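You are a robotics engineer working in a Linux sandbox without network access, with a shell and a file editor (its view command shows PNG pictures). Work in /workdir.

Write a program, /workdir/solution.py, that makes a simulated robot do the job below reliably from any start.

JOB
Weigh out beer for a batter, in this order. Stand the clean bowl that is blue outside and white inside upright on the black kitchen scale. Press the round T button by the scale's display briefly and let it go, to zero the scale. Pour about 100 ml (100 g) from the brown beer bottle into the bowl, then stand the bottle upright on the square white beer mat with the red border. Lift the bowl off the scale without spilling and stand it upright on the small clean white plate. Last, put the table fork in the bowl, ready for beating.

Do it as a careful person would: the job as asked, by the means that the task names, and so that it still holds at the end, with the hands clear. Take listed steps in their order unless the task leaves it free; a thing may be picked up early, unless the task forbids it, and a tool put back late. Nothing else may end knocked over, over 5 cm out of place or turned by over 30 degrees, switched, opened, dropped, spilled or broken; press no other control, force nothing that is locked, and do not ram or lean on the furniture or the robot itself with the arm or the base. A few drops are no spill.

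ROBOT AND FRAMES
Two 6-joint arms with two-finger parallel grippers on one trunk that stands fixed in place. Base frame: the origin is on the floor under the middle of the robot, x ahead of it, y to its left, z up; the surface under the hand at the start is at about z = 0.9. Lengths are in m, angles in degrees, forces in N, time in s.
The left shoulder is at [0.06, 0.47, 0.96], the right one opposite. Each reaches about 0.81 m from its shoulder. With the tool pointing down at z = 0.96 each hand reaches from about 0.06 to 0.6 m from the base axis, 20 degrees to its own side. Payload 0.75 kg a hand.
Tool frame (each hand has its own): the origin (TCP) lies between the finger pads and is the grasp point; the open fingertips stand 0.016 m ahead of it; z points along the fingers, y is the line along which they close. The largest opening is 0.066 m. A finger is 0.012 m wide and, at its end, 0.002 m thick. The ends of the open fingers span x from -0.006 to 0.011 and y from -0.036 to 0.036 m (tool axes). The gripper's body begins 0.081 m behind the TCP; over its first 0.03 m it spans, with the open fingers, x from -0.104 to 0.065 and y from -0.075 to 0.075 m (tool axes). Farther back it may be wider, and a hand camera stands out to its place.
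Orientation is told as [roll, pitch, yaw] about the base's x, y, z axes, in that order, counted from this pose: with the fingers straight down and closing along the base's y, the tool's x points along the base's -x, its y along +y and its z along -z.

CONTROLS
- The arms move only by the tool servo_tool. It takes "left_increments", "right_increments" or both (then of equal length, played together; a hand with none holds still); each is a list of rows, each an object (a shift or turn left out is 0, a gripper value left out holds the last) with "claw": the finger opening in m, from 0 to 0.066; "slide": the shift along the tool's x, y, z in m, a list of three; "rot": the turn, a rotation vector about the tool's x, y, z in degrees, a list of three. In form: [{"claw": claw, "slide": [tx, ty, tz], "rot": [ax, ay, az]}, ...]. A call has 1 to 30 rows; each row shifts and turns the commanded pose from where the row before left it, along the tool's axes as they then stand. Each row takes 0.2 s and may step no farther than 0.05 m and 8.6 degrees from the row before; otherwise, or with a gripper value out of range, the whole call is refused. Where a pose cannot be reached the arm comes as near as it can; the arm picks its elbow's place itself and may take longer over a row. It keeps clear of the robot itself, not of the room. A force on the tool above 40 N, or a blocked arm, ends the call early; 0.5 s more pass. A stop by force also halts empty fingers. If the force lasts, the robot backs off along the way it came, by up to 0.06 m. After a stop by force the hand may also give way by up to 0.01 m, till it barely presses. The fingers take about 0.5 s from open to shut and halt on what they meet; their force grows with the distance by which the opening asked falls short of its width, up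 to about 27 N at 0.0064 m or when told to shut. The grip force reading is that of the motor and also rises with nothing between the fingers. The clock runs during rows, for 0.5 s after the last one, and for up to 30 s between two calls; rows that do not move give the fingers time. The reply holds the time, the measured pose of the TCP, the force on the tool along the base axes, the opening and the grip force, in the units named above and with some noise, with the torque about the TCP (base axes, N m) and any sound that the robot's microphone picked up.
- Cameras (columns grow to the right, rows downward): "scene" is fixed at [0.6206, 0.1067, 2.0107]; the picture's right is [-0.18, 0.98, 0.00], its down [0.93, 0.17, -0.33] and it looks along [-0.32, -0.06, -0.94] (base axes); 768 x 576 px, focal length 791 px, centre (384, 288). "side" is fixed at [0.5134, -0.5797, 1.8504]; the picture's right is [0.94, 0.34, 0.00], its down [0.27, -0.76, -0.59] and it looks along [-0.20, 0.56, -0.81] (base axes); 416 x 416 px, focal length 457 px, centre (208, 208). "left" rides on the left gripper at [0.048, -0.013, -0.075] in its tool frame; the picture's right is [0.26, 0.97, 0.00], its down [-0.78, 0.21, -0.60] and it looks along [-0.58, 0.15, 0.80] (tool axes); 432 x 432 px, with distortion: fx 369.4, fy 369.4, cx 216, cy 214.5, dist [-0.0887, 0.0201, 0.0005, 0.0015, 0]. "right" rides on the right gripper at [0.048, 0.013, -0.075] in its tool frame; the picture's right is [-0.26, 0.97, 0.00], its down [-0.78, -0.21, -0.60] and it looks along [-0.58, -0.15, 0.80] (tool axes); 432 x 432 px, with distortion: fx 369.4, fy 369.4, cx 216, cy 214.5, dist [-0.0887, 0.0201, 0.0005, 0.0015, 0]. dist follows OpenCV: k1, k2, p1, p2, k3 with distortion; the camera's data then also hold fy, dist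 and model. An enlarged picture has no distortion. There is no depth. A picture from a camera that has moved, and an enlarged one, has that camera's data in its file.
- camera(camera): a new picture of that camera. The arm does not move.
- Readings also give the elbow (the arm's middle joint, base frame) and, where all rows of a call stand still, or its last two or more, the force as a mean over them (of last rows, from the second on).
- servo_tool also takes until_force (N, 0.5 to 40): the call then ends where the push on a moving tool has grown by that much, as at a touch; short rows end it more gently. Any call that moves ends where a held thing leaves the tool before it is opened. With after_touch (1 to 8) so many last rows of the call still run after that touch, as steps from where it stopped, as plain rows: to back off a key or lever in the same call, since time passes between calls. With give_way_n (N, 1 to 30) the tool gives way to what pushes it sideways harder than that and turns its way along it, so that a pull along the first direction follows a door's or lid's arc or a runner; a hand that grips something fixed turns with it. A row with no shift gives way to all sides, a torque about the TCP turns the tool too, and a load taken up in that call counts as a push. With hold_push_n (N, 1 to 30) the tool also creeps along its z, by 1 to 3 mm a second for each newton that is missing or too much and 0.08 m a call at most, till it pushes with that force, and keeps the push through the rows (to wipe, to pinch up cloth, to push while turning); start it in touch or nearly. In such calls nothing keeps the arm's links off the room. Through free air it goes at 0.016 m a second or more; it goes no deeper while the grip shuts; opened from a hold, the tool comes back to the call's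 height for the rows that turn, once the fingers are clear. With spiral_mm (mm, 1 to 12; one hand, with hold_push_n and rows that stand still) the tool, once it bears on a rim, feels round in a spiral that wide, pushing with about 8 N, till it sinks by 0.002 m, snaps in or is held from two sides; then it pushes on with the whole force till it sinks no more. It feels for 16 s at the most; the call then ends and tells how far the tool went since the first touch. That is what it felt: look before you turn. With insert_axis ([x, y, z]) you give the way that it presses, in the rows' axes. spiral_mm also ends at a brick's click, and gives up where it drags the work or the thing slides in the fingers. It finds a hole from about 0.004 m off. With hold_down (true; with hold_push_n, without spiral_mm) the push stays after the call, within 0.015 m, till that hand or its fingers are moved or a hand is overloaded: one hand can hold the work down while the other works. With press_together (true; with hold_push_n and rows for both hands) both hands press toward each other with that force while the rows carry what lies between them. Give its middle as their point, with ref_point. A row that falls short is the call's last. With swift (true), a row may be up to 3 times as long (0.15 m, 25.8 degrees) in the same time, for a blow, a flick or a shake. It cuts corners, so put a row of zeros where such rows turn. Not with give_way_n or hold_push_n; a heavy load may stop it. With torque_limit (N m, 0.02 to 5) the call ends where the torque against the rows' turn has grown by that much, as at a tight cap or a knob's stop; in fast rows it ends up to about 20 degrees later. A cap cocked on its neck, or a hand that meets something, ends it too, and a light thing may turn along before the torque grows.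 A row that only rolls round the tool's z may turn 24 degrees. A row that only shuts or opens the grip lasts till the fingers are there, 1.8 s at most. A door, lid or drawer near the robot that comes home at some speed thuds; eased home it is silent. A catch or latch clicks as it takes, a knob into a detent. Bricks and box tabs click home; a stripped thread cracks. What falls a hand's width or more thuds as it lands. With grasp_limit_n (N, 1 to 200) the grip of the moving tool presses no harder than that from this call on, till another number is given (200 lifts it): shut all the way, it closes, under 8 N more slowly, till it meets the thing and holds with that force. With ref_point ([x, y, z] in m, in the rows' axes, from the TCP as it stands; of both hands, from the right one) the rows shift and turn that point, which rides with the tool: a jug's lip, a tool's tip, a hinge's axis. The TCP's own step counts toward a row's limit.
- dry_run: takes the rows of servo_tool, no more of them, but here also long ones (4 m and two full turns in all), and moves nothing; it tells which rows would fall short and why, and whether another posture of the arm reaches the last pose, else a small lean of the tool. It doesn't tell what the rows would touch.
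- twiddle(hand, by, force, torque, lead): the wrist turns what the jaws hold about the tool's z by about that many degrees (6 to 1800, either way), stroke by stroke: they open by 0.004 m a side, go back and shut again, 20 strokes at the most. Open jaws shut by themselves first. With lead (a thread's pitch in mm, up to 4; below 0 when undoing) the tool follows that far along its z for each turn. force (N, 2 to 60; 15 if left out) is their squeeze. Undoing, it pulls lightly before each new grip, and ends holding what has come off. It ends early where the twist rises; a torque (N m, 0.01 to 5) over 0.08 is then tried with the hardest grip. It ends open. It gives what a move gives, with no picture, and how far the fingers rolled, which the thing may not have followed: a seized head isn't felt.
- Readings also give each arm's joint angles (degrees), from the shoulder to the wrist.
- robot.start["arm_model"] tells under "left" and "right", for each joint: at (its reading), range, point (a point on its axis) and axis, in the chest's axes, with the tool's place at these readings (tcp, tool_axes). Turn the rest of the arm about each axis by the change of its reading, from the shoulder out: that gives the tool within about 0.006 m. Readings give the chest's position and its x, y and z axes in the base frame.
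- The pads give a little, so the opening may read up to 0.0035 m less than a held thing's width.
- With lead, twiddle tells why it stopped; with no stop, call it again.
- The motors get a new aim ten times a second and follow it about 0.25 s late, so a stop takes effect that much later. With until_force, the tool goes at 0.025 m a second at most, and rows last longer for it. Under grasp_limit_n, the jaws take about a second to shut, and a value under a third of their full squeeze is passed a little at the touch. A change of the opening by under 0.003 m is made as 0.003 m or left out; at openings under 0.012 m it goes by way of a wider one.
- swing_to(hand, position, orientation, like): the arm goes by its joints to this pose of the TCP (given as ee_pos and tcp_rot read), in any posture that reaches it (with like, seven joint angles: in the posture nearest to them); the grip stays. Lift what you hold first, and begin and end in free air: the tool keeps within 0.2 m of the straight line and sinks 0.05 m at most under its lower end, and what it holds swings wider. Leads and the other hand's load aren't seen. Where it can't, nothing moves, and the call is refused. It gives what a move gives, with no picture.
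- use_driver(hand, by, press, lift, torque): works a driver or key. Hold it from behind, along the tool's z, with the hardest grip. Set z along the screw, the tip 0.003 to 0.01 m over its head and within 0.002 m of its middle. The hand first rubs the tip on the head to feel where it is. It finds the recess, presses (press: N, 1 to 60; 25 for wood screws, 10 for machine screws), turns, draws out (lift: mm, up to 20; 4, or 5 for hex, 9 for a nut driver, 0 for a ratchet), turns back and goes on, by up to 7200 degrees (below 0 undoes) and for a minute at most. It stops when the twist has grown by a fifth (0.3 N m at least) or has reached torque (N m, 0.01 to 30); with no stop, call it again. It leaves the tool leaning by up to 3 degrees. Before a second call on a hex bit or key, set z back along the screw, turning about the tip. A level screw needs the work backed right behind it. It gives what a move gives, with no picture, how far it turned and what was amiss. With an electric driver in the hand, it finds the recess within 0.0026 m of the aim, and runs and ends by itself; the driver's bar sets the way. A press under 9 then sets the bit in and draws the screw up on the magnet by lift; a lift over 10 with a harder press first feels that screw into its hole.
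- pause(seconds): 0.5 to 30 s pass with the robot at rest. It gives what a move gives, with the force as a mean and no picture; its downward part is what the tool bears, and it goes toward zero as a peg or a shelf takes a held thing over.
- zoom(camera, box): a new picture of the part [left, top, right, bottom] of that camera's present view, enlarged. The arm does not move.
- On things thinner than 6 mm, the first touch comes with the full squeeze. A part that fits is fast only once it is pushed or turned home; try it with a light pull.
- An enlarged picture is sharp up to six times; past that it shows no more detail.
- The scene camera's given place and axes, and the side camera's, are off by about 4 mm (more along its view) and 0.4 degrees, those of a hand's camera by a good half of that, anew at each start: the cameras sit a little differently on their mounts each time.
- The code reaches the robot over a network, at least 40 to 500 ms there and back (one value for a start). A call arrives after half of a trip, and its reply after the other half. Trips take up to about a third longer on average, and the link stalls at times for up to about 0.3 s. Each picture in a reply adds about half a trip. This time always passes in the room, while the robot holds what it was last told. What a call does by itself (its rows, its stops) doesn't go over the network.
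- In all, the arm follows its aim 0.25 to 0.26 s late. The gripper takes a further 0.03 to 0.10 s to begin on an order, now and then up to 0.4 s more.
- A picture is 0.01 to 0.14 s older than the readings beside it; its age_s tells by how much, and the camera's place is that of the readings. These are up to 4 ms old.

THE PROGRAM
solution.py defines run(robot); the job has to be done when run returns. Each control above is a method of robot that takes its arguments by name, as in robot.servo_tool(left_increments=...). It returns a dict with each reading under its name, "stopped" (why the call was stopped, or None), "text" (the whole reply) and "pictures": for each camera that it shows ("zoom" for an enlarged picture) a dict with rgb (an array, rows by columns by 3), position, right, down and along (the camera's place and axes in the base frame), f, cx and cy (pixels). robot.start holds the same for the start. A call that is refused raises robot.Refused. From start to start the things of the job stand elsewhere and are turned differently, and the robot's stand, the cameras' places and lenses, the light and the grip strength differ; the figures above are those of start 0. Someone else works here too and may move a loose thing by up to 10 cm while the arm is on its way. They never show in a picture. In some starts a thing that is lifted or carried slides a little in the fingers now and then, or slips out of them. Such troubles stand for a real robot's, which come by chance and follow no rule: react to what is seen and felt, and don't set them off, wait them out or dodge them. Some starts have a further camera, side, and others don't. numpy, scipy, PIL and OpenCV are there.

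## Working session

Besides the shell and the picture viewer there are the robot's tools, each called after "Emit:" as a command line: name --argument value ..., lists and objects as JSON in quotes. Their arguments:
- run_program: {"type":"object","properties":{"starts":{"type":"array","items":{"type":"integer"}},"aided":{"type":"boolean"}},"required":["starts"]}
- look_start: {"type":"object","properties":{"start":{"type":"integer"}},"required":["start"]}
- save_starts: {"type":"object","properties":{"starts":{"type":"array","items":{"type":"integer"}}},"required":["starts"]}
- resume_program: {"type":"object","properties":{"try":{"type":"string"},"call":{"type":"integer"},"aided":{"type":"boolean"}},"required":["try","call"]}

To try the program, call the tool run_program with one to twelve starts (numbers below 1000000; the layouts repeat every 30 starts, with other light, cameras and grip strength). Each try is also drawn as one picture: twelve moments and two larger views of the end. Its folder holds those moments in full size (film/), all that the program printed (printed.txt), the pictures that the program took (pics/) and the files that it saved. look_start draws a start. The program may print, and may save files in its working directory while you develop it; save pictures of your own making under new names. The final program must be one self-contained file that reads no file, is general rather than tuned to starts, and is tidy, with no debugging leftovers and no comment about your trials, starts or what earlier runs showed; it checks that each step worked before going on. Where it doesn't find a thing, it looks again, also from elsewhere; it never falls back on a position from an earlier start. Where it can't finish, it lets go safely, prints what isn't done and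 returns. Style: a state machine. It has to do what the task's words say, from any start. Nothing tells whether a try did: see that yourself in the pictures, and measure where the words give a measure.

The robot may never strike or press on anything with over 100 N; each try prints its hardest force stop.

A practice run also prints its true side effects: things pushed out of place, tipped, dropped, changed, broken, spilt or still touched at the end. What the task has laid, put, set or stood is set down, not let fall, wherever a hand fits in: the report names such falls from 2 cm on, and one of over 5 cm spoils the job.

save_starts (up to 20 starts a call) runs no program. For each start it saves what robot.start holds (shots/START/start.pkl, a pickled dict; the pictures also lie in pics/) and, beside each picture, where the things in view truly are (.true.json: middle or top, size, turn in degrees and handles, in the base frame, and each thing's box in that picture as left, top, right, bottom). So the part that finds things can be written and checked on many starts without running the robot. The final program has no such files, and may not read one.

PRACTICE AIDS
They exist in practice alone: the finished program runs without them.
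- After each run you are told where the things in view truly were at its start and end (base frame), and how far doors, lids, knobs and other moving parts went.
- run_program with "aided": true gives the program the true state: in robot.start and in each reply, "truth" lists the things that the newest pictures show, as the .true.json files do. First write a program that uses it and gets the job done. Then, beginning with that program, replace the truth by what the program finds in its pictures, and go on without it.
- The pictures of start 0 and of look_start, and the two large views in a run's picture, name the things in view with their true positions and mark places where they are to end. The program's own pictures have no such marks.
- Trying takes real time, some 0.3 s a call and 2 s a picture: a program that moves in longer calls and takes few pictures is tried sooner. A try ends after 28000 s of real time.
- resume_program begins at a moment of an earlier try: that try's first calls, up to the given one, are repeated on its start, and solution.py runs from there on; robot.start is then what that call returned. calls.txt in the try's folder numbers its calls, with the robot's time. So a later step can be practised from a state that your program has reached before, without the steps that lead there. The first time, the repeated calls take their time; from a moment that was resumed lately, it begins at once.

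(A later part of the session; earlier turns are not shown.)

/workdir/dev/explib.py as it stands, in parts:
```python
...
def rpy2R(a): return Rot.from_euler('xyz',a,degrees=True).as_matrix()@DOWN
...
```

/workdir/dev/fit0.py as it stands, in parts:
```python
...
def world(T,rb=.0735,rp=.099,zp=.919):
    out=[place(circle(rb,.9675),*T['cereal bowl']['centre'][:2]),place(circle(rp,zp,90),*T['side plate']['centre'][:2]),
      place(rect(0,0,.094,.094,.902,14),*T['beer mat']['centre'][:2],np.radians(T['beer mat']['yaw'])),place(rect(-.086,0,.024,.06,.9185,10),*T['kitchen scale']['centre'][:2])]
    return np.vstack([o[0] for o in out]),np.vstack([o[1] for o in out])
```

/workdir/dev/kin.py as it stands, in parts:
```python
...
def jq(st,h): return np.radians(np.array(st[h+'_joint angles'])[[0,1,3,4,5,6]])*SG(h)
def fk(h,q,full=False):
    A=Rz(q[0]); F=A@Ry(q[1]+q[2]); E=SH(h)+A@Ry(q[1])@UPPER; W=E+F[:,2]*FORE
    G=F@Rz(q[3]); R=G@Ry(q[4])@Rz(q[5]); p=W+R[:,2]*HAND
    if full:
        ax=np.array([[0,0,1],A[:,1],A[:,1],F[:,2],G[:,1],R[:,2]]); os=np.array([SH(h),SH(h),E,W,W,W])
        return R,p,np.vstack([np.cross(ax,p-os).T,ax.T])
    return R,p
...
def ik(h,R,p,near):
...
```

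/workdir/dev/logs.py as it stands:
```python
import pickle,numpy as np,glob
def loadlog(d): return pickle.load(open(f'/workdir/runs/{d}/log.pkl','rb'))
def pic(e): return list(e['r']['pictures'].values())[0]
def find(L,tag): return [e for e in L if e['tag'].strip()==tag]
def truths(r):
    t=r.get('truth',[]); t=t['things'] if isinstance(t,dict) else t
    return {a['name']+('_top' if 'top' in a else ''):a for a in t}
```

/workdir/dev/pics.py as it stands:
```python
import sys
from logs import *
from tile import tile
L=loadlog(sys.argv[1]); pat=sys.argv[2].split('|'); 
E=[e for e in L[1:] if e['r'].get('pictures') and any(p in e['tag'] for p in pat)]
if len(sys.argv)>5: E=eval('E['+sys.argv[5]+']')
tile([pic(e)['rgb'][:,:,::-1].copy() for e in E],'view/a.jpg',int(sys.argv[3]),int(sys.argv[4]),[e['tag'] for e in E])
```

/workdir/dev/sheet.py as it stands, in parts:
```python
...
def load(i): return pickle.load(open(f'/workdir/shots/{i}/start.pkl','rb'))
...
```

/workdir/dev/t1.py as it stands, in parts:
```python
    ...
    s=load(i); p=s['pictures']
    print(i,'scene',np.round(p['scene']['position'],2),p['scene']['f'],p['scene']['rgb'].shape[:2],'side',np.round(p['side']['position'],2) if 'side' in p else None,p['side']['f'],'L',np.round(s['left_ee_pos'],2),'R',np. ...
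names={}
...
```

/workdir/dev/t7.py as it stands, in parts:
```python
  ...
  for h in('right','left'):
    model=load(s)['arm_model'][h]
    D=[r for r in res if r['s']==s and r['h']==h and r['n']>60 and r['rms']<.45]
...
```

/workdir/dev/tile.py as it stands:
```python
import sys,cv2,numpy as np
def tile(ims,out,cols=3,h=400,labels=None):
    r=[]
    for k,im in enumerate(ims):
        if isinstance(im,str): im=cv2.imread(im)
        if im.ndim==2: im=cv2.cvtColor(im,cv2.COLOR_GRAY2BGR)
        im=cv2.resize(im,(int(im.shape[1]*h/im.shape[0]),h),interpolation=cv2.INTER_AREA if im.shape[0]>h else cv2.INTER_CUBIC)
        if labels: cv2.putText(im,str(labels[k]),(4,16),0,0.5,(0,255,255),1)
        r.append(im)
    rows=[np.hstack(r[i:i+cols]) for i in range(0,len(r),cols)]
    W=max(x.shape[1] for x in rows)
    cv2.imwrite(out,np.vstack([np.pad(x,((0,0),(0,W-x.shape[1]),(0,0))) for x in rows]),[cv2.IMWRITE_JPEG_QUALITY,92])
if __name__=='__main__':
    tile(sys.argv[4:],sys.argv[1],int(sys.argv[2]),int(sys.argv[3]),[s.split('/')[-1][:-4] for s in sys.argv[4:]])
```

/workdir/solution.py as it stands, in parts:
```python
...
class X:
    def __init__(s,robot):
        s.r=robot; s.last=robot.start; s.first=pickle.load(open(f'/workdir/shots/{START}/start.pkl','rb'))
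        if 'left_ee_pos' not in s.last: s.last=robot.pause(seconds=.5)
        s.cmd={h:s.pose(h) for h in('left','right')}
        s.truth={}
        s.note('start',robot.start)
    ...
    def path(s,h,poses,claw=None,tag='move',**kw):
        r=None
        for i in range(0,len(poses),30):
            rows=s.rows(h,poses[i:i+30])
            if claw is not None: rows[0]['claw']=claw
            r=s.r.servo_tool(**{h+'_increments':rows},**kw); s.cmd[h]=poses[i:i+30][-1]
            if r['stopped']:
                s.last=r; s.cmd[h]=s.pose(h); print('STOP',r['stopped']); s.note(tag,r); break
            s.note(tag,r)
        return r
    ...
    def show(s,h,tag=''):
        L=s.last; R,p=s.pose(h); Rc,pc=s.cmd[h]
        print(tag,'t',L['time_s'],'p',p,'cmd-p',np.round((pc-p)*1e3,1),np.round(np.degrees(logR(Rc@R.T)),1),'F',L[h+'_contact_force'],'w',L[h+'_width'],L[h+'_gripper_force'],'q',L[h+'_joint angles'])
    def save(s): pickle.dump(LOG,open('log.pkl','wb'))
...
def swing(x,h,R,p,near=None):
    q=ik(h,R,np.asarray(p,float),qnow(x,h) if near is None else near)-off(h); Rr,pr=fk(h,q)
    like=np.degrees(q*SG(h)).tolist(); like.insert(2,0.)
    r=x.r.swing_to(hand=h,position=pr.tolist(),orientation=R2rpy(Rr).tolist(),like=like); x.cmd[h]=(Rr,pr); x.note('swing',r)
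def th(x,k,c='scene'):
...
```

View /workdir/view/a.jpg

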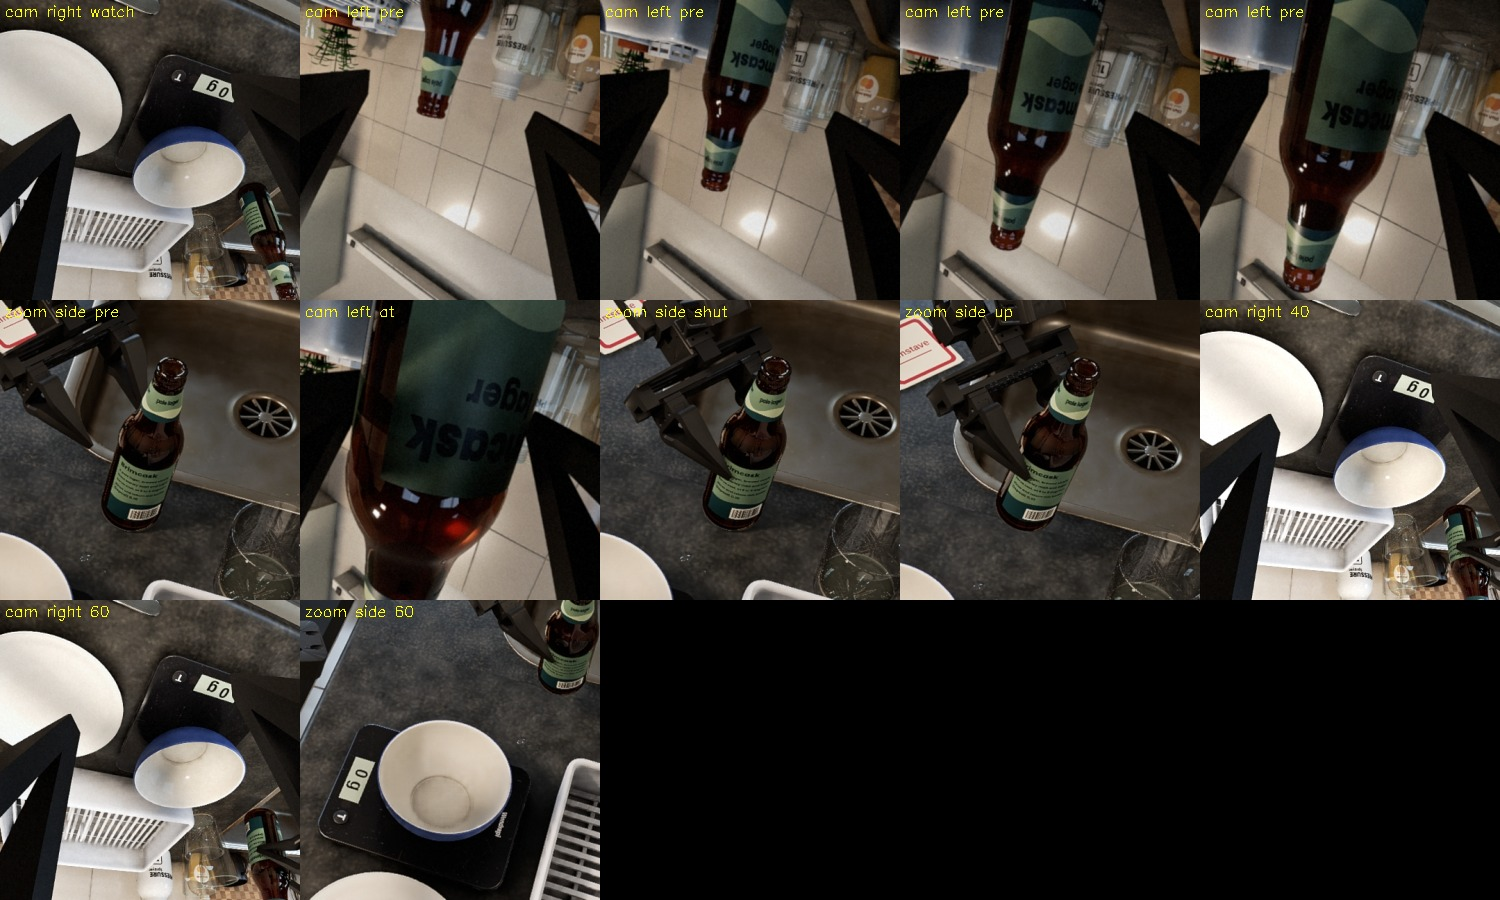

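```bash
cd /workdir; cat > dev/t11.py <<'E'
from logs import *
START=0
exec(open('dev/explib.py').read()); exec(open('dev/kin.py').read())
np.set_printoptions(precision=2,suppress=True,linewidth=200)
for d,m,com in (('005_start0',.333,[.0,0,0]),('006_start0',.53,[0,0,0])):
    L=loadlog(d); h='left'; last=None
    for e in L:
        if e['tag'] in('move','claw','pause','swing'):
            st=e['state']; q0=jq(st,h); R=rpy2R(st[h+'_tcp_rot']); p=np.array(st[h+'_ee_pos']); q=ik(h,R,p,q0); qc=ik(h,*e['cmd'][h],q0)
            if qc is None or q is None or st['time_s']>(24 if m<.4 else 60) or (m>.4 and st['time_s']<46): continue
            Jm=fk(h,q,True)[2]; r=np.array([.046,-.046,0])*(m<.4); F=np.array([0,0,9.81*m])
            print(st['time_s'],st[h+'_width'],np.degrees(q).round(0),'dq',np.degrees(qc-q),'tau load',Jm.T@np.r_[F,np.cross(r,F)],'read',Jm.T@np.r_[st[h+'_contact_force'],st[h+'_torque']])
E
python3 dev/t11.py
```

```text
2.7 0.066 [-43. -23. 112.   1.  79.  92.] dq [ 0.11 -1.56  0.37 -0.07 -0.53  0.22] tau load [ 0.   -1.13 -1.32 -0.   -0.34 -0.  ] read [-0.47 -0.32 -4.65 -0.23 -2.45  0.  ]
3.6 0.0401 [-43. -23. 113.   1.  79.  92.] dq [ 0.07 -1.12  0.01 -0.07 -0.22  0.27] tau load [ 0.   -1.12 -1.33 -0.   -0.35 -0.  ] read [-0.33 -0.45 -4.79 -0.17 -2.5  -0.04]
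4.9 0.0401 [-43. -19. 123.   1.  63.  93.] dq [-0.08  0.43  0.36 -0.08 -0.91 -0.09] tau load [ 0.   -1.18 -1.31 -0.   -0.36 -0.  ] read [ 0.05 -1.81 -2.64 -0.06 -0.39 -0.06]
5.6 0.0401 [-43. -18. 123.   1.  62.  93.] dq [-0.04  0.29  0.11 -0.17 -0.64 -0.13] tau load [ 0.   -1.19 -1.31 -0.   -0.36 -0.  ] read [ 0.13 -1.98 -2.62  0.05 -0.25  0.01]
7.2 0.0401 [-43. -14. 127.   1.  54.  92.] dq [ 0.02  0.19  0.06 -0.2  -0.49 -0.02] tau load [ 0.   -1.22 -1.26 -0.   -0.36 -0.  ] read [ 0.26 -1.96 -2.79  0.13 -0.44  0.01]
8.2 0.0109 [-43. -14. 127.   0.  53.  92.] dq [-0.11  0.21 -0.04  0.07 -0.11 -0.17] tau load [ 0.   -1.22 -1.26 -0.   -0.36 -0.  ] read [-0.31 -3.49 -5.07 -0.09 -1.31 -0.05]
10.2 0.0105 [-43. -15. 121.   0.  63.  92.] dq [-0.01 -1.58 -1.44 -0.01  0.18  0.01] tau load [ 0.   -1.21 -1.27 -0.   -0.33 -0.  ] read [0.25 3.84 4.02 0.25 0.3  0.05]
13.9 0.0105 [-43. -15. 121.   0.  63.  92.] dq [ 0.01 -1.45 -1.31  0.    0.21  0.03] tau load [ 0.   -1.21 -1.28 -0.   -0.33 -0.  ] read [ 0.18  3.27  2.81  0.19 -0.09  0.04]
17.7 0.0105 [-56.  34.  55.   3.  80.  80.] dq [-0.32 -0.72 -1.38  0.34  0.4  -0.49] tau load [ 0.   -2.02 -1.31  0.08 -0.33 -0.  ] read [ 0.59  5.62  9.31 -0.14  5.97  0.02]
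18.6 0.0105 [-56.  34.  56.   3.  80.  80.] dq [-0.28 -0.73 -0.69  0.28  0.   -0.48] tau load [ 0.   -2.02 -1.32  0.08 -0.34 -0.  ] read [ 0.43 -0.34 -0.01  0.01  0.5  -0.02]
19.5 0.0105 [-56.  34.  56.   3.  79.  79.] dq [-0.27 -0.79 -0.41  0.21  0.08 -0.38] tau load [ 0.   -2.03 -1.32  0.08 -0.34 -0.  ] read [ 0.45 -3.04 -3.9   0.19 -1.94 -0.02]
20.5 0.0105 [-56.  34.  57.   3.  78.  79.] dq [-0.21 -0.82 -0.41  0.18  0.1  -0.21] tau load [ 0.   -2.03 -1.32  0.08 -0.34 -0.  ] read [ 0.39 -3.67 -5.1   0.2  -2.82  0.01]
21.4 0.0105 [-56.  34.  58.   3.  77.  79.] dq [-0.19 -0.8  -0.34  0.16  0.1  -0.2 ] tau load [ 0.   -2.03 -1.32  0.08 -0.34 -0.  ] read [ 0.2  -4.21 -5.66  0.19 -3.12 -0.04]
22.4 0.0105 [-56.  34.  58.   3.  77.  79.] dq [-0.16 -0.78  0.03  0.1  -0.09 -0.08] tau load [ 0.   -2.03 -1.32  0.08 -0.34 -0.  ] read [ 0.2  -4.08 -5.46  0.19 -3.01 -0.03]
23.3 0.0109 [-56.  34.  59.   3.  76.  79.] dq [-0.15 -0.76  0.13  0.09 -0.21 -0.07] tau load [ 0.   -2.03 -1.32  0.08 -0.34 -0.  ] read [-0.01 -5.7  -5.75  0.12 -2.4   0.  ]
46.8 0.066 [-27. -21. 131.  94.  -9. -88.] dq [ 0.1  -0.2   0.09 -0.7  -0.09  0.73] tau load [ 0.   -2.17 -2.43 -0.15  0.01  0.  ] read [-0.22  0.04 -1.22 -0.14  0.16 -0.06]
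48.0 0.066 [-27. -13. 139.  36. -17. -28.] dq [-0.05 -0.08  0.33 -0.51 -0.34  0.02] tau load [ 0.   -2.15 -2.21 -0.14 -0.83  0.  ] read [-0.36 -2.75 -3.49 -0.14 -1.11  0.05]
48.8 0.066 [-27. -13. 140.  36. -17. -30.] dq [-0.17 -0.38  0.35 -1.74 -0.5   1.37] tau load [ 0.   -2.15 -2.2  -0.14 -0.82  0.  ] read [-0.45 -1.04 -2.49 -0.15 -0.79 -0.04]
49.9 0.066 [-28.  -0. 134.  23. -22. -17.] dq [-0.2   0.13 -1.1  -0.49 -0.19  0.49] tau load [ 0.   -2.38 -2.08 -0.11 -0.91  0.  ] read [ 0.22 -0.34  3.6   0.24  1.09  0.08]
50.6 0.066 [-29.  -0. 133.  21. -22. -15.] dq [ 0.23 -0.09 -0.91  1.42 -0.44 -1.12] tau load [ 0.   -2.42 -2.1  -0.1  -0.92 -0.  ] read [ 0.31 -0.91  3.14  0.16  0.92  0.04]
51.7 0.066 [-30.   6. 126.  21. -20. -15.] dq [ 0.16  0.02 -1.34  0.99  0.33 -0.91] tau load [ 0.   -2.59 -2.11 -0.1  -0.92  0.  ] read [ 0.75 -0.7   3.38  0.1   0.68  0.03]
52.4 0.066 [-30.   6. 124.  21. -19. -15.] dq [ 0.37 -0.15 -1.05  2.14 -0.3  -2.02] tau load [ 0.   -2.62 -2.14 -0.09 -0.92  0.  ] read [ 0.9  -1.    3.13  0.07  0.83  0.04]
53.2 0.066 [-30.   6. 124.  23. -19. -18.] dq [ 0.43 -0.39 -0.66  0.83 -0.66 -0.51] tau load [ 0.   -2.62 -2.14 -0.1  -0.91 -0.  ] read [-0.82 -0.34  2.44  0.19  0.69 -0.03]
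55.5 0.066 [-30.  14. 113.  25. -16. -20.] dq [-0.17 -0.17 -0.81 -0.13 -0.18  0.11] tau load [ 0.   -2.88 -2.21 -0.1  -0.9  -0.  ] read [ 0.35 -0.5   3.78  0.11  0.77 -0.04]
57.1 0.0575 [-31.  14. 113.  25. -16. -20.] dq [ 0.02 -0.3  -0.69 -0.1  -0.04 -0.33] tau load [ 0.   -2.88 -2.21 -0.1  -0.9  -0.  ] read [-0.23 -0.84  2.75  0.2   0.45  0.06]
59.1 0.0571 [-30.   9. 105.  99.  -7. -96.] dq [-0.16 -3.31 -1.    0.94  0.28 -0.75] tau load [ 0.   -2.91 -2.36 -0.12  0.1   0.  ] read [-0.48  4.23  2.75  0.12 -0.26 -0.02]
```

```bash
cd /workdir; mkdir -p src; cat > src/p1_base.py <<'E'
"""Weigh out beer for a batter: bowl on the scale, tare, pour, bottle on the mat, bowl on the plate, fork in."""
import base64
import zlib

import cv2
import numpy as np
from scipy.spatial.transform import Rotation

# ---------------------------------------------------------------- geometry

DEG = np.pi / 180
UP = np.array([0.0, 0.0, 1.0])
TOOL_DOWN = np.diag([-1.0, 1.0, -1.0])


def rot_axis(angle, axis):
    """Rotation matrices about a coordinate axis, for any array of angles."""
    angle = np.asarray(angle, float)
    i, j = (axis + 1) % 3, (axis + 2) % 3
    out = np.zeros(angle.shape + (3, 3))
    out[..., axis, axis] = 1
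    out[..., i, i] = out[..., j, j] = np.cos(angle)
    out[..., j, i] = np.sin(angle)
    out[..., i, j] = -np.sin(angle)
    return out


def rot_x(angle):
    return rot_axis(angle, 0)


def rot_y(angle):
    return rot_axis(angle, 1)


def rot_z(angle):
    return rot_axis(angle, 2)


def rot_exp(vector):
    return Rotation.from_rotvec(vector).as_matrix()


def rot_log(matrix):
    return Rotation.from_matrix(matrix).as_rotvec()


def turned(matrix, vector):
    return (matrix @ np.asarray(vector, float)[..., None])[..., 0]


def heading(angle):
    angle = np.asarray(angle, float)
    return np.stack([np.cos(angle), np.sin(angle), np.zeros_like(angle)], -1)


def wrap(angle):
    return (angle + np.pi) % (2 * np.pi) - np.pi


def norm(vector):
    return np.linalg.norm(vector, axis=-1)


def unit(vector):
    vector = np.asarray(vector, float)
    return vector / (norm(vector)[..., None] + 1e-12)


def at_height(xy, z):
    return np.array([xy[0], xy[1], z])


def between(start, end, share, pivot=np.zeros(3)):
    """Poses on the straight way between two poses; the pivot (tool axes) keeps to the straight line."""
    share = np.asarray(share, float)[:, None]
    rot = start[0] @ rot_exp(share * rot_log(start[0].T @ end[0]))
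    first, last = start[1] + start[0] @ pivot, end[1] + end[0] @ pivot
    return rot, first + (last - first) * share - rot @ pivot


def eased(count):
    t = np.arange(1, count + 1) / count
    return t * t * (3 - 2 * t)


# ---------------------------------------------------------------- arm kinematics

UPPER_ARM = np.array([0.06, 0.0, 0.3])
FOREARM = 0.3
WRIST_TO_TCP = 0.2
JOINT_LOW = np.array([-175, -104, 2, -175, -105, -175]) * DEG
JOINT_HIGH = np.array([175, 70, 178, 175, 126, 175]) * DEG
REAL_JOINTS = [0, 1, 3, 4, 5, 6]
OPEN = 0.066


def chain(shoulder, q):
    """Tool axes, TCP, elbow and wrist for any array of joint angles."""
    waist = rot_z(q[..., 0])
    elbow = shoulder + waist @ rot_y(q[..., 1]) @ UPPER_ARM
    fore = waist @ rot_y(q[..., 1] + q[..., 2])
    wrist = elbow + fore[..., 2] * FOREARM
    rot = fore @ rot_z(q[..., 3]) @ rot_y(q[..., 4]) @ rot_z(q[..., 5])
    return rot, wrist + rot[..., 2] * WRIST_TO_TCP, elbow, wrist


def solve_joints(shoulder, rot, pos, bend):
    """Elbow-up joint angles for any array of poses, NaN where out of reach; bend is the sign of the wrist's pitch."""
    reach = pos - rot[..., 2] * WRIST_TO_TCP - shoulder
    span, upper = norm(reach), norm(UPPER_ARM)
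    waist = np.arctan2(reach[..., 1], reach[..., 0])
    lean = np.arctan2(norm(reach[..., :2]), reach[..., 2])
    with np.errstate(invalid="ignore"):
        lift = lean - np.arccos((upper ** 2 + span ** 2 - FOREARM ** 2) / (2 * upper * span))
        fore = lean + np.arccos((FOREARM ** 2 + span ** 2 - upper ** 2) / (2 * FOREARM * span))
    lift = lift - np.arctan2(UPPER_ARM[0], UPPER_ARM[2])
    rest = np.swapaxes(rot_z(waist) @ rot_y(fore), -1, -2) @ rot
    return np.stack([waist, lift, fore - lift,
                     np.arctan2(bend * rest[..., 1, 2], bend * rest[..., 0, 2]),
                     bend * np.arccos(np.clip(rest[..., 2, 2], -1, 1)),
                     np.arctan2(bend * rest[..., 2, 1], -bend * rest[..., 2, 0])], -1)


def strain(q):
    """Cost of a path of postures (last two axes: step, joint); infinite if the arm cannot follow it."""
    with np.errstate(invalid="ignore"):
        margin = np.minimum(q - JOINT_LOW, JOINT_HIGH - q).min((-1, -2)) / DEG
        bent = np.abs(q[..., 4]).min(-1) / DEG
        elbow = q[..., 2].min(-1) / DEG
        jump = np.abs(np.diff(q, axis=-2)).max((-1, -2), initial=0) / DEG
        cost = (np.maximum(25 - margin, 0) / 12) ** 2 + (np.maximum(32 - bent, 0) / 10) ** 2 \
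            + (np.maximum(60 - elbow, 0) / 16) ** 2
        return np.where((margin > 5) & (bent > 6) & (elbow > 27) & (jump < 60), cost, np.inf)


E
cat > src/p2_arm.py <<'E'
# ---------------------------------------------------------------- arm control

class Trouble(Exception):
    """A step did not go as planned."""


class Arm:
    """One arm, moved along true joint paths.

    The motors' readings differ from the true angles by offsets that the world model estimates, and the soft joints
    rest beside their command by a trim that is learnt from the readings.
    """

    def __init__(self, link, world, name):
        self.link, self.world, self.name = link, world, name
        model = link.robot.start["arm_model"][name]
        self.shoulder = np.add(model["point"][1], link.readings["chest position"])
        self.side = np.sign(self.shoulder[1])
        mirror = np.sign(model["axis"][0][2])
        self.signs = np.array([mirror, 1, 1, mirror, 1, mirror])
        self.aim = self.read_joints()
        self.trim = np.zeros(6)
        self.lost_aim = True

    def reading(self, key):
        return self.link.readings[f"{self.name}_{key}"]

    def read_pose(self):
        rot = Rotation.from_euler("xyz", self.reading("tcp_rot"), degrees=True).as_matrix() @ TOOL_DOWN
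        return rot, np.array(self.reading("ee_pos"), float)

    def read_joints(self):
        """The joint readings, refined with the finer reading of the tool's pose."""
        q = np.array(self.reading("joint angles"), float)[REAL_JOINTS] * self.signs * DEG
        rot, pos = self.read_pose()
        rots, places = self.forward(q + np.vstack([np.zeros(6), np.eye(6) * 1e-5]))
        miss = np.hstack([pos - places, 0.3 * rot_log(rot @ np.swapaxes(rots, 1, 2))])
        slope = (miss[0] - miss[1:]).T / 1e-5
        return q + np.linalg.solve(slope.T @ slope + 0.002 * np.eye(6), slope.T @ miss[0])

    def forward(self, q):
        return chain(self.shoulder, q)[:2]

    def inverse(self, rot, pos, bend=None):
        return solve_joints(self.shoulder, rot, pos, np.sign(self.wanted()[4]) if bend is None else bend)

    def offsets(self):
        return self.world.value(self.name + " joints")

    def joints(self):
        return self.read_joints() + self.offsets()

    def pose(self):
        return self.forward(self.joints())

    def wanted(self):
        return self.aim - self.trim + self.offsets()

    def goal(self):
        return self.forward(self.wanted())

    def width(self):
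        return self.reading("width")

    def sag(self):
        """How far the tool hangs below its command."""
        return self.forward(self.aim)[1][2] - self.read_pose()[1][2]

    def rows(self, aims):
        rot, pos = self.forward(np.vstack([self.aim, aims]))
        back = np.swapaxes(rot[:-1], 1, 2)
        slides, turns = turned(back, np.diff(pos, axis=0)), rot_log(back @ rot[1:]) / DEG
        return [{"slide": s.tolist(), "rot": t.tolist()} for s, t in zip(slides, turns)]

    def command(self, aims, claw=None, **options):
        """Play commanded joint angles, one row each. Returns why the arm did not get to the end, or None."""
        if not np.isfinite(aims).all():
            raise Trouble(f"the {self.name} arm cannot reach there")
        for first in range(0, len(aims), 30):
            part = aims[first:first + 30]
            rows = self.rows(part)
            if claw is not None:
                rows[0]["claw"] = float(claw)
            reply = self.link.call("servo_tool", **{self.name + "_increments": rows}, **options)
            self.aim = part[-1]
            why = reply["stopped"] or next((reply[key] for key in reply if "out of reach" in key), None)
            if why:
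                self.aim, self.lost_aim = self.read_joints() + self.trim, True
                return why
        return None

    def follow(self, path, trim=None, **options):
        """Follow true joint angles; with trim, change over to that trim on the way."""
        trim = self.trim if trim is None else trim
        trims = self.trim + eased(len(path))[:, None] * (trim - self.trim)
        self.trim = trim
        return self.command(path - self.offsets() + trims, **options)

    def line(self, rot, pos, pace=0.04, turn=7.0, pivot=np.zeros(3), least=1):
        """Joint path of a straight move that starts and ends softly; pace and turn are the most for one row."""
        start = self.goal()
        angle = norm(rot_log(start[0].T @ rot))
        count = 1.5 * max((norm(pos - start[1]) + angle * norm(pivot)) / pace, angle / DEG / turn)
        return self.inverse(*between(start, (rot, pos), eased(max(int(np.ceil(count)), least)), pivot))

    def move(self, rot, pos, pace=0.04, turn=7.0, pivot=np.zeros(3), least=1, **options):
        return self.follow(self.line(rot, pos, pace, turn, pivot, least), **options)

    def shift(self, step, **options):
        rot, pos = self.goal()
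        return self.move(rot, pos + step, **options)

    def settle(self, tolerance=0.002, tries=3, weights=np.eye(3)):
        """Trim the command until the tool rests where it is wanted; weights says which directions count."""
        for attempt in range(tries):
            miss = self.wanted() - self.joints()
            (rot, pos), (goal_rot, goal_pos) = self.pose(), self.goal()
            if norm(weights @ (goal_pos - pos)) < tolerance and norm(rot_log(goal_rot @ rot.T)) < 6 * tolerance:
                return
            miss = np.clip(miss * (1.0 if attempt == 0 else 0.8), -5 * DEG, 5 * DEG)
            count = 1 + int(norm(goal_pos - pos) / 0.008)
            self.follow(np.tile(self.wanted(), (count + 1, 1)), self.trim + miss)

    def grip(self, opening, rows=1, **options):
        return self.command(np.tile(self.aim, (rows, 1)), claw=opening, **options)

    def swing(self, q):
        """Go by the joints to these true angles, with an empty hand."""
        aim = q - self.offsets()
        rot, pos = self.forward(aim)
        angles = Rotation.from_matrix(rot @ TOOL_DOWN).as_euler("xyz", degrees=True)
        reply = self.link.call("swing_to", hand=self.name, position=pos.tolist(), orientation=angles.tolist(),
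                               like=np.insert(aim * self.signs / DEG, 2, 0.0).tolist())
        self.aim, self.trim, self.lost_aim = aim, np.zeros(6), False
        if reply["stopped"] or np.abs(self.read_joints() - aim).max() > 25 * DEG:
            self.aim, self.lost_aim = self.read_joints(), True
            raise Trouble(f"the {self.name} arm did not get where it was sent")


class Link:
    """The robot with its newest readings."""

    def __init__(self, robot):
        self.robot = robot
        self.readings = robot.start
        self.heard = ""

    def call(self, control, **arguments):
        reply = getattr(self.robot, control)(**arguments)
        if "left_ee_pos" in reply:
            self.readings = reply
            self.heard += reply.get("heard", "")
        return reply

    def wait(self, seconds):
        self.call("pause", seconds=seconds)

    def now(self):
        return self.readings["time_s"]


E
cat > dev/shim.py <<'E'
# ---- development shim
import os, sys, pickle, time
START=int(os.getcwd().split('start')[-1].split('_')[0])
sys.stdout=open('out.txt','w',buffering=1)
np.set_printoptions(precision=4,suppress=True,linewidth=200)
LOG=[]; TAG=['']; TRUTH={}
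class Spy:
    def __init__(s,robot):
        s._r=robot; s.Refused=robot.Refused; s.start=robot.start; s.resumed='arm_model' not in robot.start or robot.start.get('time_s',1)>0
        if s.resumed:
            f=f'/workdir/shots/{START}/start.pkl'
            if not os.path.exists(f): f=sorted(__import__('glob').glob(f'/workdir/runs/*_start{START}/start.pkl'))[0]
            first=pickle.load(open(f,'rb')); s.start={**first,**robot.pause(seconds=.5),'pictures':first['pictures']}
        else: pickle.dump(s.start,open('start.pkl','wb'))
        s.state=s.start; s._note('start',{},s.start)
    def _note(s,name,kw,r):
        t=r.get('truth',[]); t=t['things'] if isinstance(t,dict) else t
        for a in t: TRUTH[a['name']+('_top' if 'top' in a else '')]=a
        if 'left_ee_pos' in r: s.state={k:v for k,v in r.items() if k not in('pictures','text','truth')}
        LOG.append(dict(tag=f"{name} {kw.get('camera','')} {TAG[0]}".replace('  ',' '),kw=kw,r=r,state=s.state,extra=EXTRA()))
    def __getattr__(s,name):
        def f(**kw):
            r=getattr(s._r,name)(**kw); s._note(name,kw,r); return r
        return f
def EXTRA(): return None
def th(k):
    t=TRUTH[k]; return t['centre'],t.get('yaw'),t.get('tilt'),t.get('foot_top_z')
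def run(robot):
    try: experiment(Spy(robot))
    finally: pickle.dump(LOG,open('log.pkl','wb'))
E
cat > dev/e_pour.py <<'E'
OFFS={0:{'right':[-1.09,-.03,-.12,2.76,.42,2.14],'left':[-.21,-.49,.44,-1.12,-1.78,-.41]}}
class W:
    def value(s,k): return np.array(OFFS[START][k.split()[0]])*DEG
def zoom(robot,c,P,half,tag):
    p=robot.start['pictures'][c]; d=np.asarray(P,float)-p['position']; z=d@p['along']
    u=p['cx']+p['f']*(d@p['right'])/z; v=p['cy']+p['f']*(d@p['down'])/z; h=half*p['f']/z; TAG[0]=tag
    robot.zoom(camera=c,box=[int(max(0,u-h)),int(max(0,v-h)),int(u+h),int(v+h)])
def cam(robot,c,tag): TAG[0]=tag; robot.camera(camera=c)
def show(a,tag):
    print(tag,a.link.now(),'true',a.pose()[1],'miss',((a.goal()[1]-a.pose()[1])*1e3).round(1),'aim-q',((a.aim-a.read_joints())/DEG).round(1),'q',(a.joints()/DEG).round(0),'w',a.width(),a.link.heard); a.link.heard=''
def experiment(robot):
    link=Link(robot); L=Arm(link,W(),'left'); Rt=Arm(link,W(),'right')
    b=np.array([.522,.165,.9]); bowl=np.array([.427,-.04,0]); disp=np.array([.324,-.04,.918]); mat=np.array([.339,.39,.902])
    Rt.swing(Rt.inverse(rot_z(48*DEG)@rot_y(-8*DEG)@TOOL_DOWN,np.array([.255,-.135,1.1]),1)); Rt.grip(OPEN)
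    G=rot_y(-80*DEG)@TOOL_DOWN; H=.09; az=-15*DEG; R=rot_z(az)@G; p=b+UP*H; a=heading(az)
    L.grip(OPEN); L.swing(L.inverse(R,p-a*.14+UP*.1,-1)); show(L,'pre')
    L.move(R,p-a*.1); L.settle(); show(L,'pre'); cam(robot,'left','pre')
    L.move(R,p-a*.05); L.settle(.001); show(L,'pre')
    L.move(R,p,pace=.012); show(L,'at'); L.grip(0); show(L,'shut'); cam(robot,'left','shut'); print(th('beer bottle'))
    L.shift(UP*.05,pace=.02); show(L,'up'); L.settle(); show(L,'up'); cam(robot,'left','up'); print(th('beer bottle'))
    def pose(t,psi=-20*DEG):
        t=np.asarray(t,float); B=rot_z(psi)@rot_x(t*DEG); k=[0,30,45,55,60,75,90,105]
        s=np.interp(t,k,[.145,.07,.032,.015,.012,.012,.012,.012]); z=np.interp(t,k,[1.175,1.15,1.115,1.09,1.078,1.052,1.04,1.035])
        m=bowl+s[...,None]*heading(psi+np.pi/2)+z[...,None]*UP
        return B@G,m-B[...,2]*(.207-H)
    L.move(*pose(0),pace=.025,turn=4); show(L,'ready'); L.settle(); show(L,'ready')
    L.follow(L.inverse(*pose(55*eased(18)))); show(L,'55'); L.settle(.003); show(L,'55'); cam(robot,'right','55'); zoom(robot,'side',bowl+UP*1.0,.16,'55'); print(th('beer bottle'))
    for t in list(range(58,76,3))+list(range(76,100,2)):
        L.follow(L.inverse(*pose([t]))); R,p=L.pose(); ax=R@G.T@UP
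        print(t,'tilt',(np.arccos(ax[2])/DEG).round(1),'lip',p+ax*(.207-H),link.now(),link.heard); link.heard=''
        cam(robot,'right','t%d'%t)
        if t>=90: break
    for k in range(4): link.wait(1); cam(robot,'right','w%d'%k)
    zoom(robot,'scene',bowl+UP*.98,.16,'end'); zoom(robot,'side',bowl+UP*1.0,.16,'end'); cam(robot,'left','end'); print(th('beer bottle'))
    L.follow(L.inverse(*pose(t*(1-eased(20))))); show(L,'back'); L.settle(); show(L,'back'); cam(robot,'right','back')
    R=rot_z(40*DEG)@G
    L.move(R,mat+UP*(H+.05),pace=.03,turn=4); show(L,'mat'); L.settle(); show(L,'mat'); cam(robot,'scene','mat'); print(th('beer bottle'))
    L.move(R,mat+UP*(H+.008),pace=.015); show(L,'low'); L.settle(); show(L,'low'); cam(robot,'left','low'); print(th('beer bottle'))
    L.move(R,mat+UP*H,least=6,trim=np.zeros(6)); show(L,'down'); cam(robot,'left','down'); print(th('beer bottle'))
    L.grip(OPEN); show(L,'open'); L.shift(-heading(40*DEG)*.08,pace=.02); show(L,'out'); cam(robot,'left','out'); print(th('beer bottle'))
E
cat src/p1_base.py src/p2_arm.py dev/shim.py dev/e_pour.py > solution.py
python3 - <<'E'
exec(open('/workdir/src/p1_base.py').read())
np.set_printoptions(precision=0,suppress=True,linewidth=200)
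S=np.array([.06,.47,.96]);G=rot_y(-80*DEG)@TOOL_DOWN;H=.09;bowl=np.array([.427,-.04,0])
def pose(t,psi=-20*DEG):
        t=np.asarray(t,float); B=rot_z(psi)@rot_x(t*DEG); k=[0,30,45,55,60,75,90,105]
        s=np.interp(t,k,[.145,.07,.032,.015,.012,.012,.012,.012]); z=np.interp(t,k,[1.175,1.15,1.115,1.09,1.078,1.052,1.04,1.035])
        m=bowl+s[...,None]*heading(psi+np.pi/2)+z[...,None]*UP
        return B@G,m-B[...,2]*(.207-H)
R=rot_z(-15*DEG)@G;p=np.array([.522,.165,.99]);a=heading(-15*DEG)
for P in(p-a*.14+UP*.1,p-a*.1,p,p+UP*.08): print(solve_joints(S,R,P,-1)/DEG)
print(solve_joints(S,*pose([0,30,60,90,100]),-1)/DEG)
print(solve_joints(S,*between(pose(0),(rot_z(40*DEG)@G,np.array([.339,.39,1.04])),np.linspace(0,1,5)),-1)/DEG)
E
```

```text
[-58. -13. 131. -74. -44.  60.]
[-52.   6. 133. -51. -50.  31.]
[-43.  18. 114. -45. -41.  32.]
[-43.   9. 109. -61. -32.  51.]
[[-53.  12. 107. -65. -36.  53.]
 [-57.  17. 103. -70. -45.  86.]
 [-60.  24. 102. -68. -54. 110.]
 [-59.  22. 103. -63. -58. 136.]
 [-59.  21. 102. -63. -58. 147.]]
[[ -53.   12.  107.  -65.  -36.   53.]
 [ -57.    5.  118.  -76.  -53.   55.]
 [ -59.    0.  126.  -86.  -68.   55.]
 [ -60.   -5.  133.  -95.  -80.   53.]
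 [ -58.   -9.  139. -103.  -90.   50.]]
```

Emit:
resume_program --try "005_start0" --call 55 --aided true

```text
start 0: the program ran to its end; ended at 111 s after 81 calls; force stops 0; side effects: none; picture: runs/007_start0/film.png
truly, at the start (base frame, m): cereal bowl middle [0.336, 0.206, 0.934], turned -51.0 degrees; kitchen scale pan top [0.428, -0.04, 0.918], turned -90.0 degrees; kitchen scale tare button middle [0.324, -0.095, 0.919], slid to -0.0 (shut 0.0, open 0.002); beer bottle middle [0.522, 0.165, 1.004], turned -103.0 degrees; beer mat middle [0.339, 0.39, 0.901], turned 51.0 degrees; side plate top [0.42, -0.24, 0.906], turned -90.0 degrees; table fork middle [0.261, -0.242, 0.907], turned -93.0 degrees; dish brush middle [0.371, -0.705, 0.916], turned 0.0 degrees; side plate middle [0.42, -0.24, 0.91], turned -90.0 degrees; kitchen scale middle [0.41, -0.04, 0.909], turned -90.0 degrees; relief valve middle [0.628, -0.513, 0.96], slid to -0.0 (shut 0.0, open 0.008); sprayer plunger middle [0.615, -0.529, 0.928], slid to 0.0 (shut 0.0, open 0.085); sprayer pump head middle [0.639, -0.422, 0.945], turned -5.0 degrees; funnel middle [0.605, -0.665, 0.962], turned -90.0 degrees; thumb lever middle [0.661, -0.53, 0.912], turned to -0.0 degrees (shut 0.0, open 14.0)
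truly, at the end (base frame, m): cereal bowl middle [0.427, -0.045, 0.952], turned -50.0 degrees; kitchen scale pan top [0.428, -0.04, 0.918], turned -90.0 degrees; kitchen scale tare button middle [0.324, -0.095, 0.919], slid to -0.0 (shut 0.0, open 0.002); beer bottle middle [0.338, 0.398, 1.005], turned -46.0 degrees; beer mat middle [0.339, 0.39, 0.901], turned 51.0 degrees; side plate top [0.42, -0.24, 0.906], turned -90.0 degrees; table fork middle [0.261, -0.242, 0.907], turned -93.0 degrees; kitchen scale middle [0.41, -0.04, 0.909], turned -90.0 degrees; side plate middle [0.42, -0.24, 0.91], turned -90.0 degrees; sink plug middle [0.365, 0.68, 0.913], turned -90.0 degrees; onion scrap middle [0.61, 0.295, 0.751], turned -90.0 degrees; patterned tumbler middle [0.652, 0.109, 0.946], turned -78.0 degrees
truly, parts that move: kitchen scale tare button slides from 0 (shut) to 2 (open) mm: -0 at the start, -0 to -0 on the way, -0 at the end; relief valve slides from 0 (shut) to 8 (open) mm: -0 at the start, -0 to -0 on the way, -0 at the end; sprayer plunger slides from 0 (shut) to 85 (open) mm: 0 at the start, 0 to 0 on the way, 0 at the end; thumb lever turns from 0 (shut) to 14 (open) degrees: -0 at the start, -0 to -0 on the way, -0 at the end; soap pump slides from 0 (shut) to 11 (open) mm: -0 at the start, -0 to -0 on the way, -0 at the end
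```

```bash
cd /workdir; cut -c1-220 runs/007_start0/out.txt; python3 dev/pics.py 007_start0 ' t7| t8| t9| w| 55|end|back' 7 220
```

```text
pre 47.5 true [0.3871 0.2007 1.0895] miss [-0.3  0.5  0.5] aim-q [-0.  -0.1  0.3  0.7 -0.3 -0.5] q [-58. -13. 131. -75. -44.  60.] w 0.066 
pre 49.4 true [0.425  0.1902 0.9883] miss [0.5 0.7 1.7] aim-q [ 0.1 -0.1  0.1  0.5 -0.3 -0. ] q [-53.   6. 133. -52. -50.  31.] w 0.066 
pre 53.4 true [0.4742 0.1768 0.9886] miss [-0.5  1.1  1.4] aim-q [-0.  -0.5 -0.4  0.8 -0.8 -0.7] q [-47.  12. 124. -48. -45.  32.] w 0.066 
at 55.3 true [0.5201 0.1645 0.9901] miss [ 1.9  0.5 -0.1] aim-q [ 0.2 -0.2 -1.   0.   0.1  0.6] q [-43.  18. 115. -45. -41.  32.] w 0.066 
shut 56.8 true [0.5204 0.1629 0.9904] miss [ 1.6  2.1 -0.4] aim-q [ 0.2 -0.3 -0.8 -0.3 -0.1  0.3] q [-43.  18. 114. -45. -41.  32.] w 0.0585 
([0.523, 0.167, 1.004], -102.0, 0, [0.9, 1.107])
up 58.2 true [0.5235 0.1642 1.0105] miss [-1.5  0.8 29.5] aim-q [-0.  -3.  -0.9  1.  -0.4 -0.6] q [-43.  15. 112. -55. -35.  44.] w 0.0585 
up 60.8 true [0.5218 0.1641 1.0405] miss [ 0.2  0.9 -0.5] aim-q [ 0.1 -3.2 -0.8  1.1 -0.4 -0.6] q [-43.  12. 111. -54. -35.  43.] w 0.0585 
([0.524, 0.168, 1.054], -101.0, 1, [0.95, 1.158])
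ready 62.6 true [0.4744 0.0966 1.0614] miss [ 2.2 -0.4 -3.4] aim-q [ 0.2 -2.6 -1.2  1.2 -0.4 -0.5] q [-53.  12. 107. -65. -36.  53.] w 0.0585 
ready 65.5 true [0.477  0.0978 1.0661] miss [-0.4 -1.6 -8.1] aim-q [ 0.1 -1.  -1.   0.6 -0.1  0.1] q [-53.  12. 107. -64. -37.  53.] w 0.0585 
55 69.7 true [0.4676 0.0659 1.0315] miss [-2.7 -1.8 -8.6] aim-q [-0.2 -0.8 -0.9  0.7 -0.9  0.3] q [-60.  22. 101. -68. -52. 105.] w 0.0585 
55 70.9 true [0.4652 0.0638 1.0254] miss [-0.3  0.4 -2.5] aim-q [-0.2 -0.7 -0.6  0.8 -0.7  0.1] q [-60.  23. 101. -69. -53. 106.] w 0.0585 
([0.464, 0.055, 1.032], -103.0, 55, [0.947, 1.118])
58 tilt 57.3 lip [ 0.4316 -0.029   1.0872] 71.9 
61 tilt 60.1 lip [ 0.4308 -0.0313  1.0831] 72.7 
64 tilt 63.0 lip [ 0.4306 -0.0318  1.0781] 73.5 
67 tilt 66.2 lip [ 0.4302 -0.0322  1.0709] 74.4 
70 tilt 69.4 lip [ 0.4302 -0.0323  1.0641] 75.2 
73 tilt 72.7 lip [ 0.4303 -0.0325  1.0591] 76.1 
76 tilt 75.4 lip [ 0.4298 -0.0331  1.0557] 76.9 
78 tilt 77.6 lip [ 0.4299 -0.0329  1.0499] 77.8 
80 tilt 79.7 lip [ 0.4298 -0.0327  1.0467] 78.6 
82 tilt 82.0 lip [ 0.4305 -0.0326  1.0419] 79.5 
84 tilt 84.0 lip [ 0.4305 -0.033   1.039 ] 80.3 
86 tilt 86.4 lip [ 0.4302 -0.0332  1.0342] 81.2 
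88 tilt 88.3 lip [ 0.4299 -0.0335  1.0315] 82.0 
90 tilt 90.6 lip [ 0.4296 -0.0336  1.0274] 82.9 
([0.468, 0.066, 1.029], -6.0, 91, [0.997, 1.062])
back 94.6 true [0.4799 0.0908 1.0437] miss [-3.3  5.5 14.3] aim-q [ 0.  -3.2 -0.   0.6 -0.  -0.3] q [-53.  15. 106. -64. -37.  54.] w 0.0585 
back 95.8 true [0.4758 0.0957 1.0592] miss [ 0.8  0.5 -1.2] aim-q [ 0.  -2.9 -0.1  0.5 -0.5 -0.2] q [-53.  12. 107. -64. -36.  53.] w 0.0585 
mat 101.0 true [0.3383 0.3909 1.0467] miss [ 0.7 -0.9 -4.7] aim-q [ 0.1 -1.5 -0.2  0.4 -0.6  0.2] q [ -58.  -11.  139. -103.  -89.   50.] w 0.0581 
mat 103.9 true [0.3383 0.3912 1.0413] miss [ 0.7 -1.2  0.7] aim-q [-0.  -0.  -0.8  0.9 -0.7 -0.1] q [ -58.   -9.  139. -103.  -90.   51.] w 0.0581 
([0.337, 0.397, 1.056], -46.0, 1, [0.952, 1.16])
low 105.6 true [0.3403 0.3899 1.0047] miss [-1.3  0.1 -4.7] aim-q [-0.2  0.1 -0.1  0.6 -0.1 -0.2] q [ -58.   -3.  141. -103.  -88.   41.] w 0.0581 
low 106.6 true [0.3396 0.3902 1.0005] miss [-0.6 -0.2 -0.5] aim-q [-0.4  0.1  0.   0.5 -0.1 -0.3] q [ -58.   -2.  142. -103.  -88.   40.] w 0.0581 
([0.338, 0.396, 1.015], -46.0, 1, [0.911, 1.119])
down 108.4 true [0.3382 0.3908 0.9911] miss [ 0.8 -0.8  0.9] aim-q [-0.   0.1 -0.1  0.4 -0.1 -0.1] q [ -58.   -1.  142. -103.  -87.   38.] w 0.0581 
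([0.337, 0.397, 1.006], -46.0, 1, [0.902, 1.11])
open 109.3 true [0.3382 0.3909 0.9907] miss [ 0.8 -0.9  1.3] aim-q [-0.   0.  -0.1  0.3 -0.1  0.1] q [ -58.   -1.  142. -103.  -87.   38.] w 0.066 
out 111.0 true [0.2783 0.3423 0.9897] miss [-0.6 -3.7  2.3] aim-q [-0.4 -0.1 -0.7 -0.1 -0.3 -0.1] q [ -75.    3.  138. -116.  -98.   36.] w 0.066 
([0.338, 0.398, 1.005], -46.0, 0, [0.902, 1.109])
```

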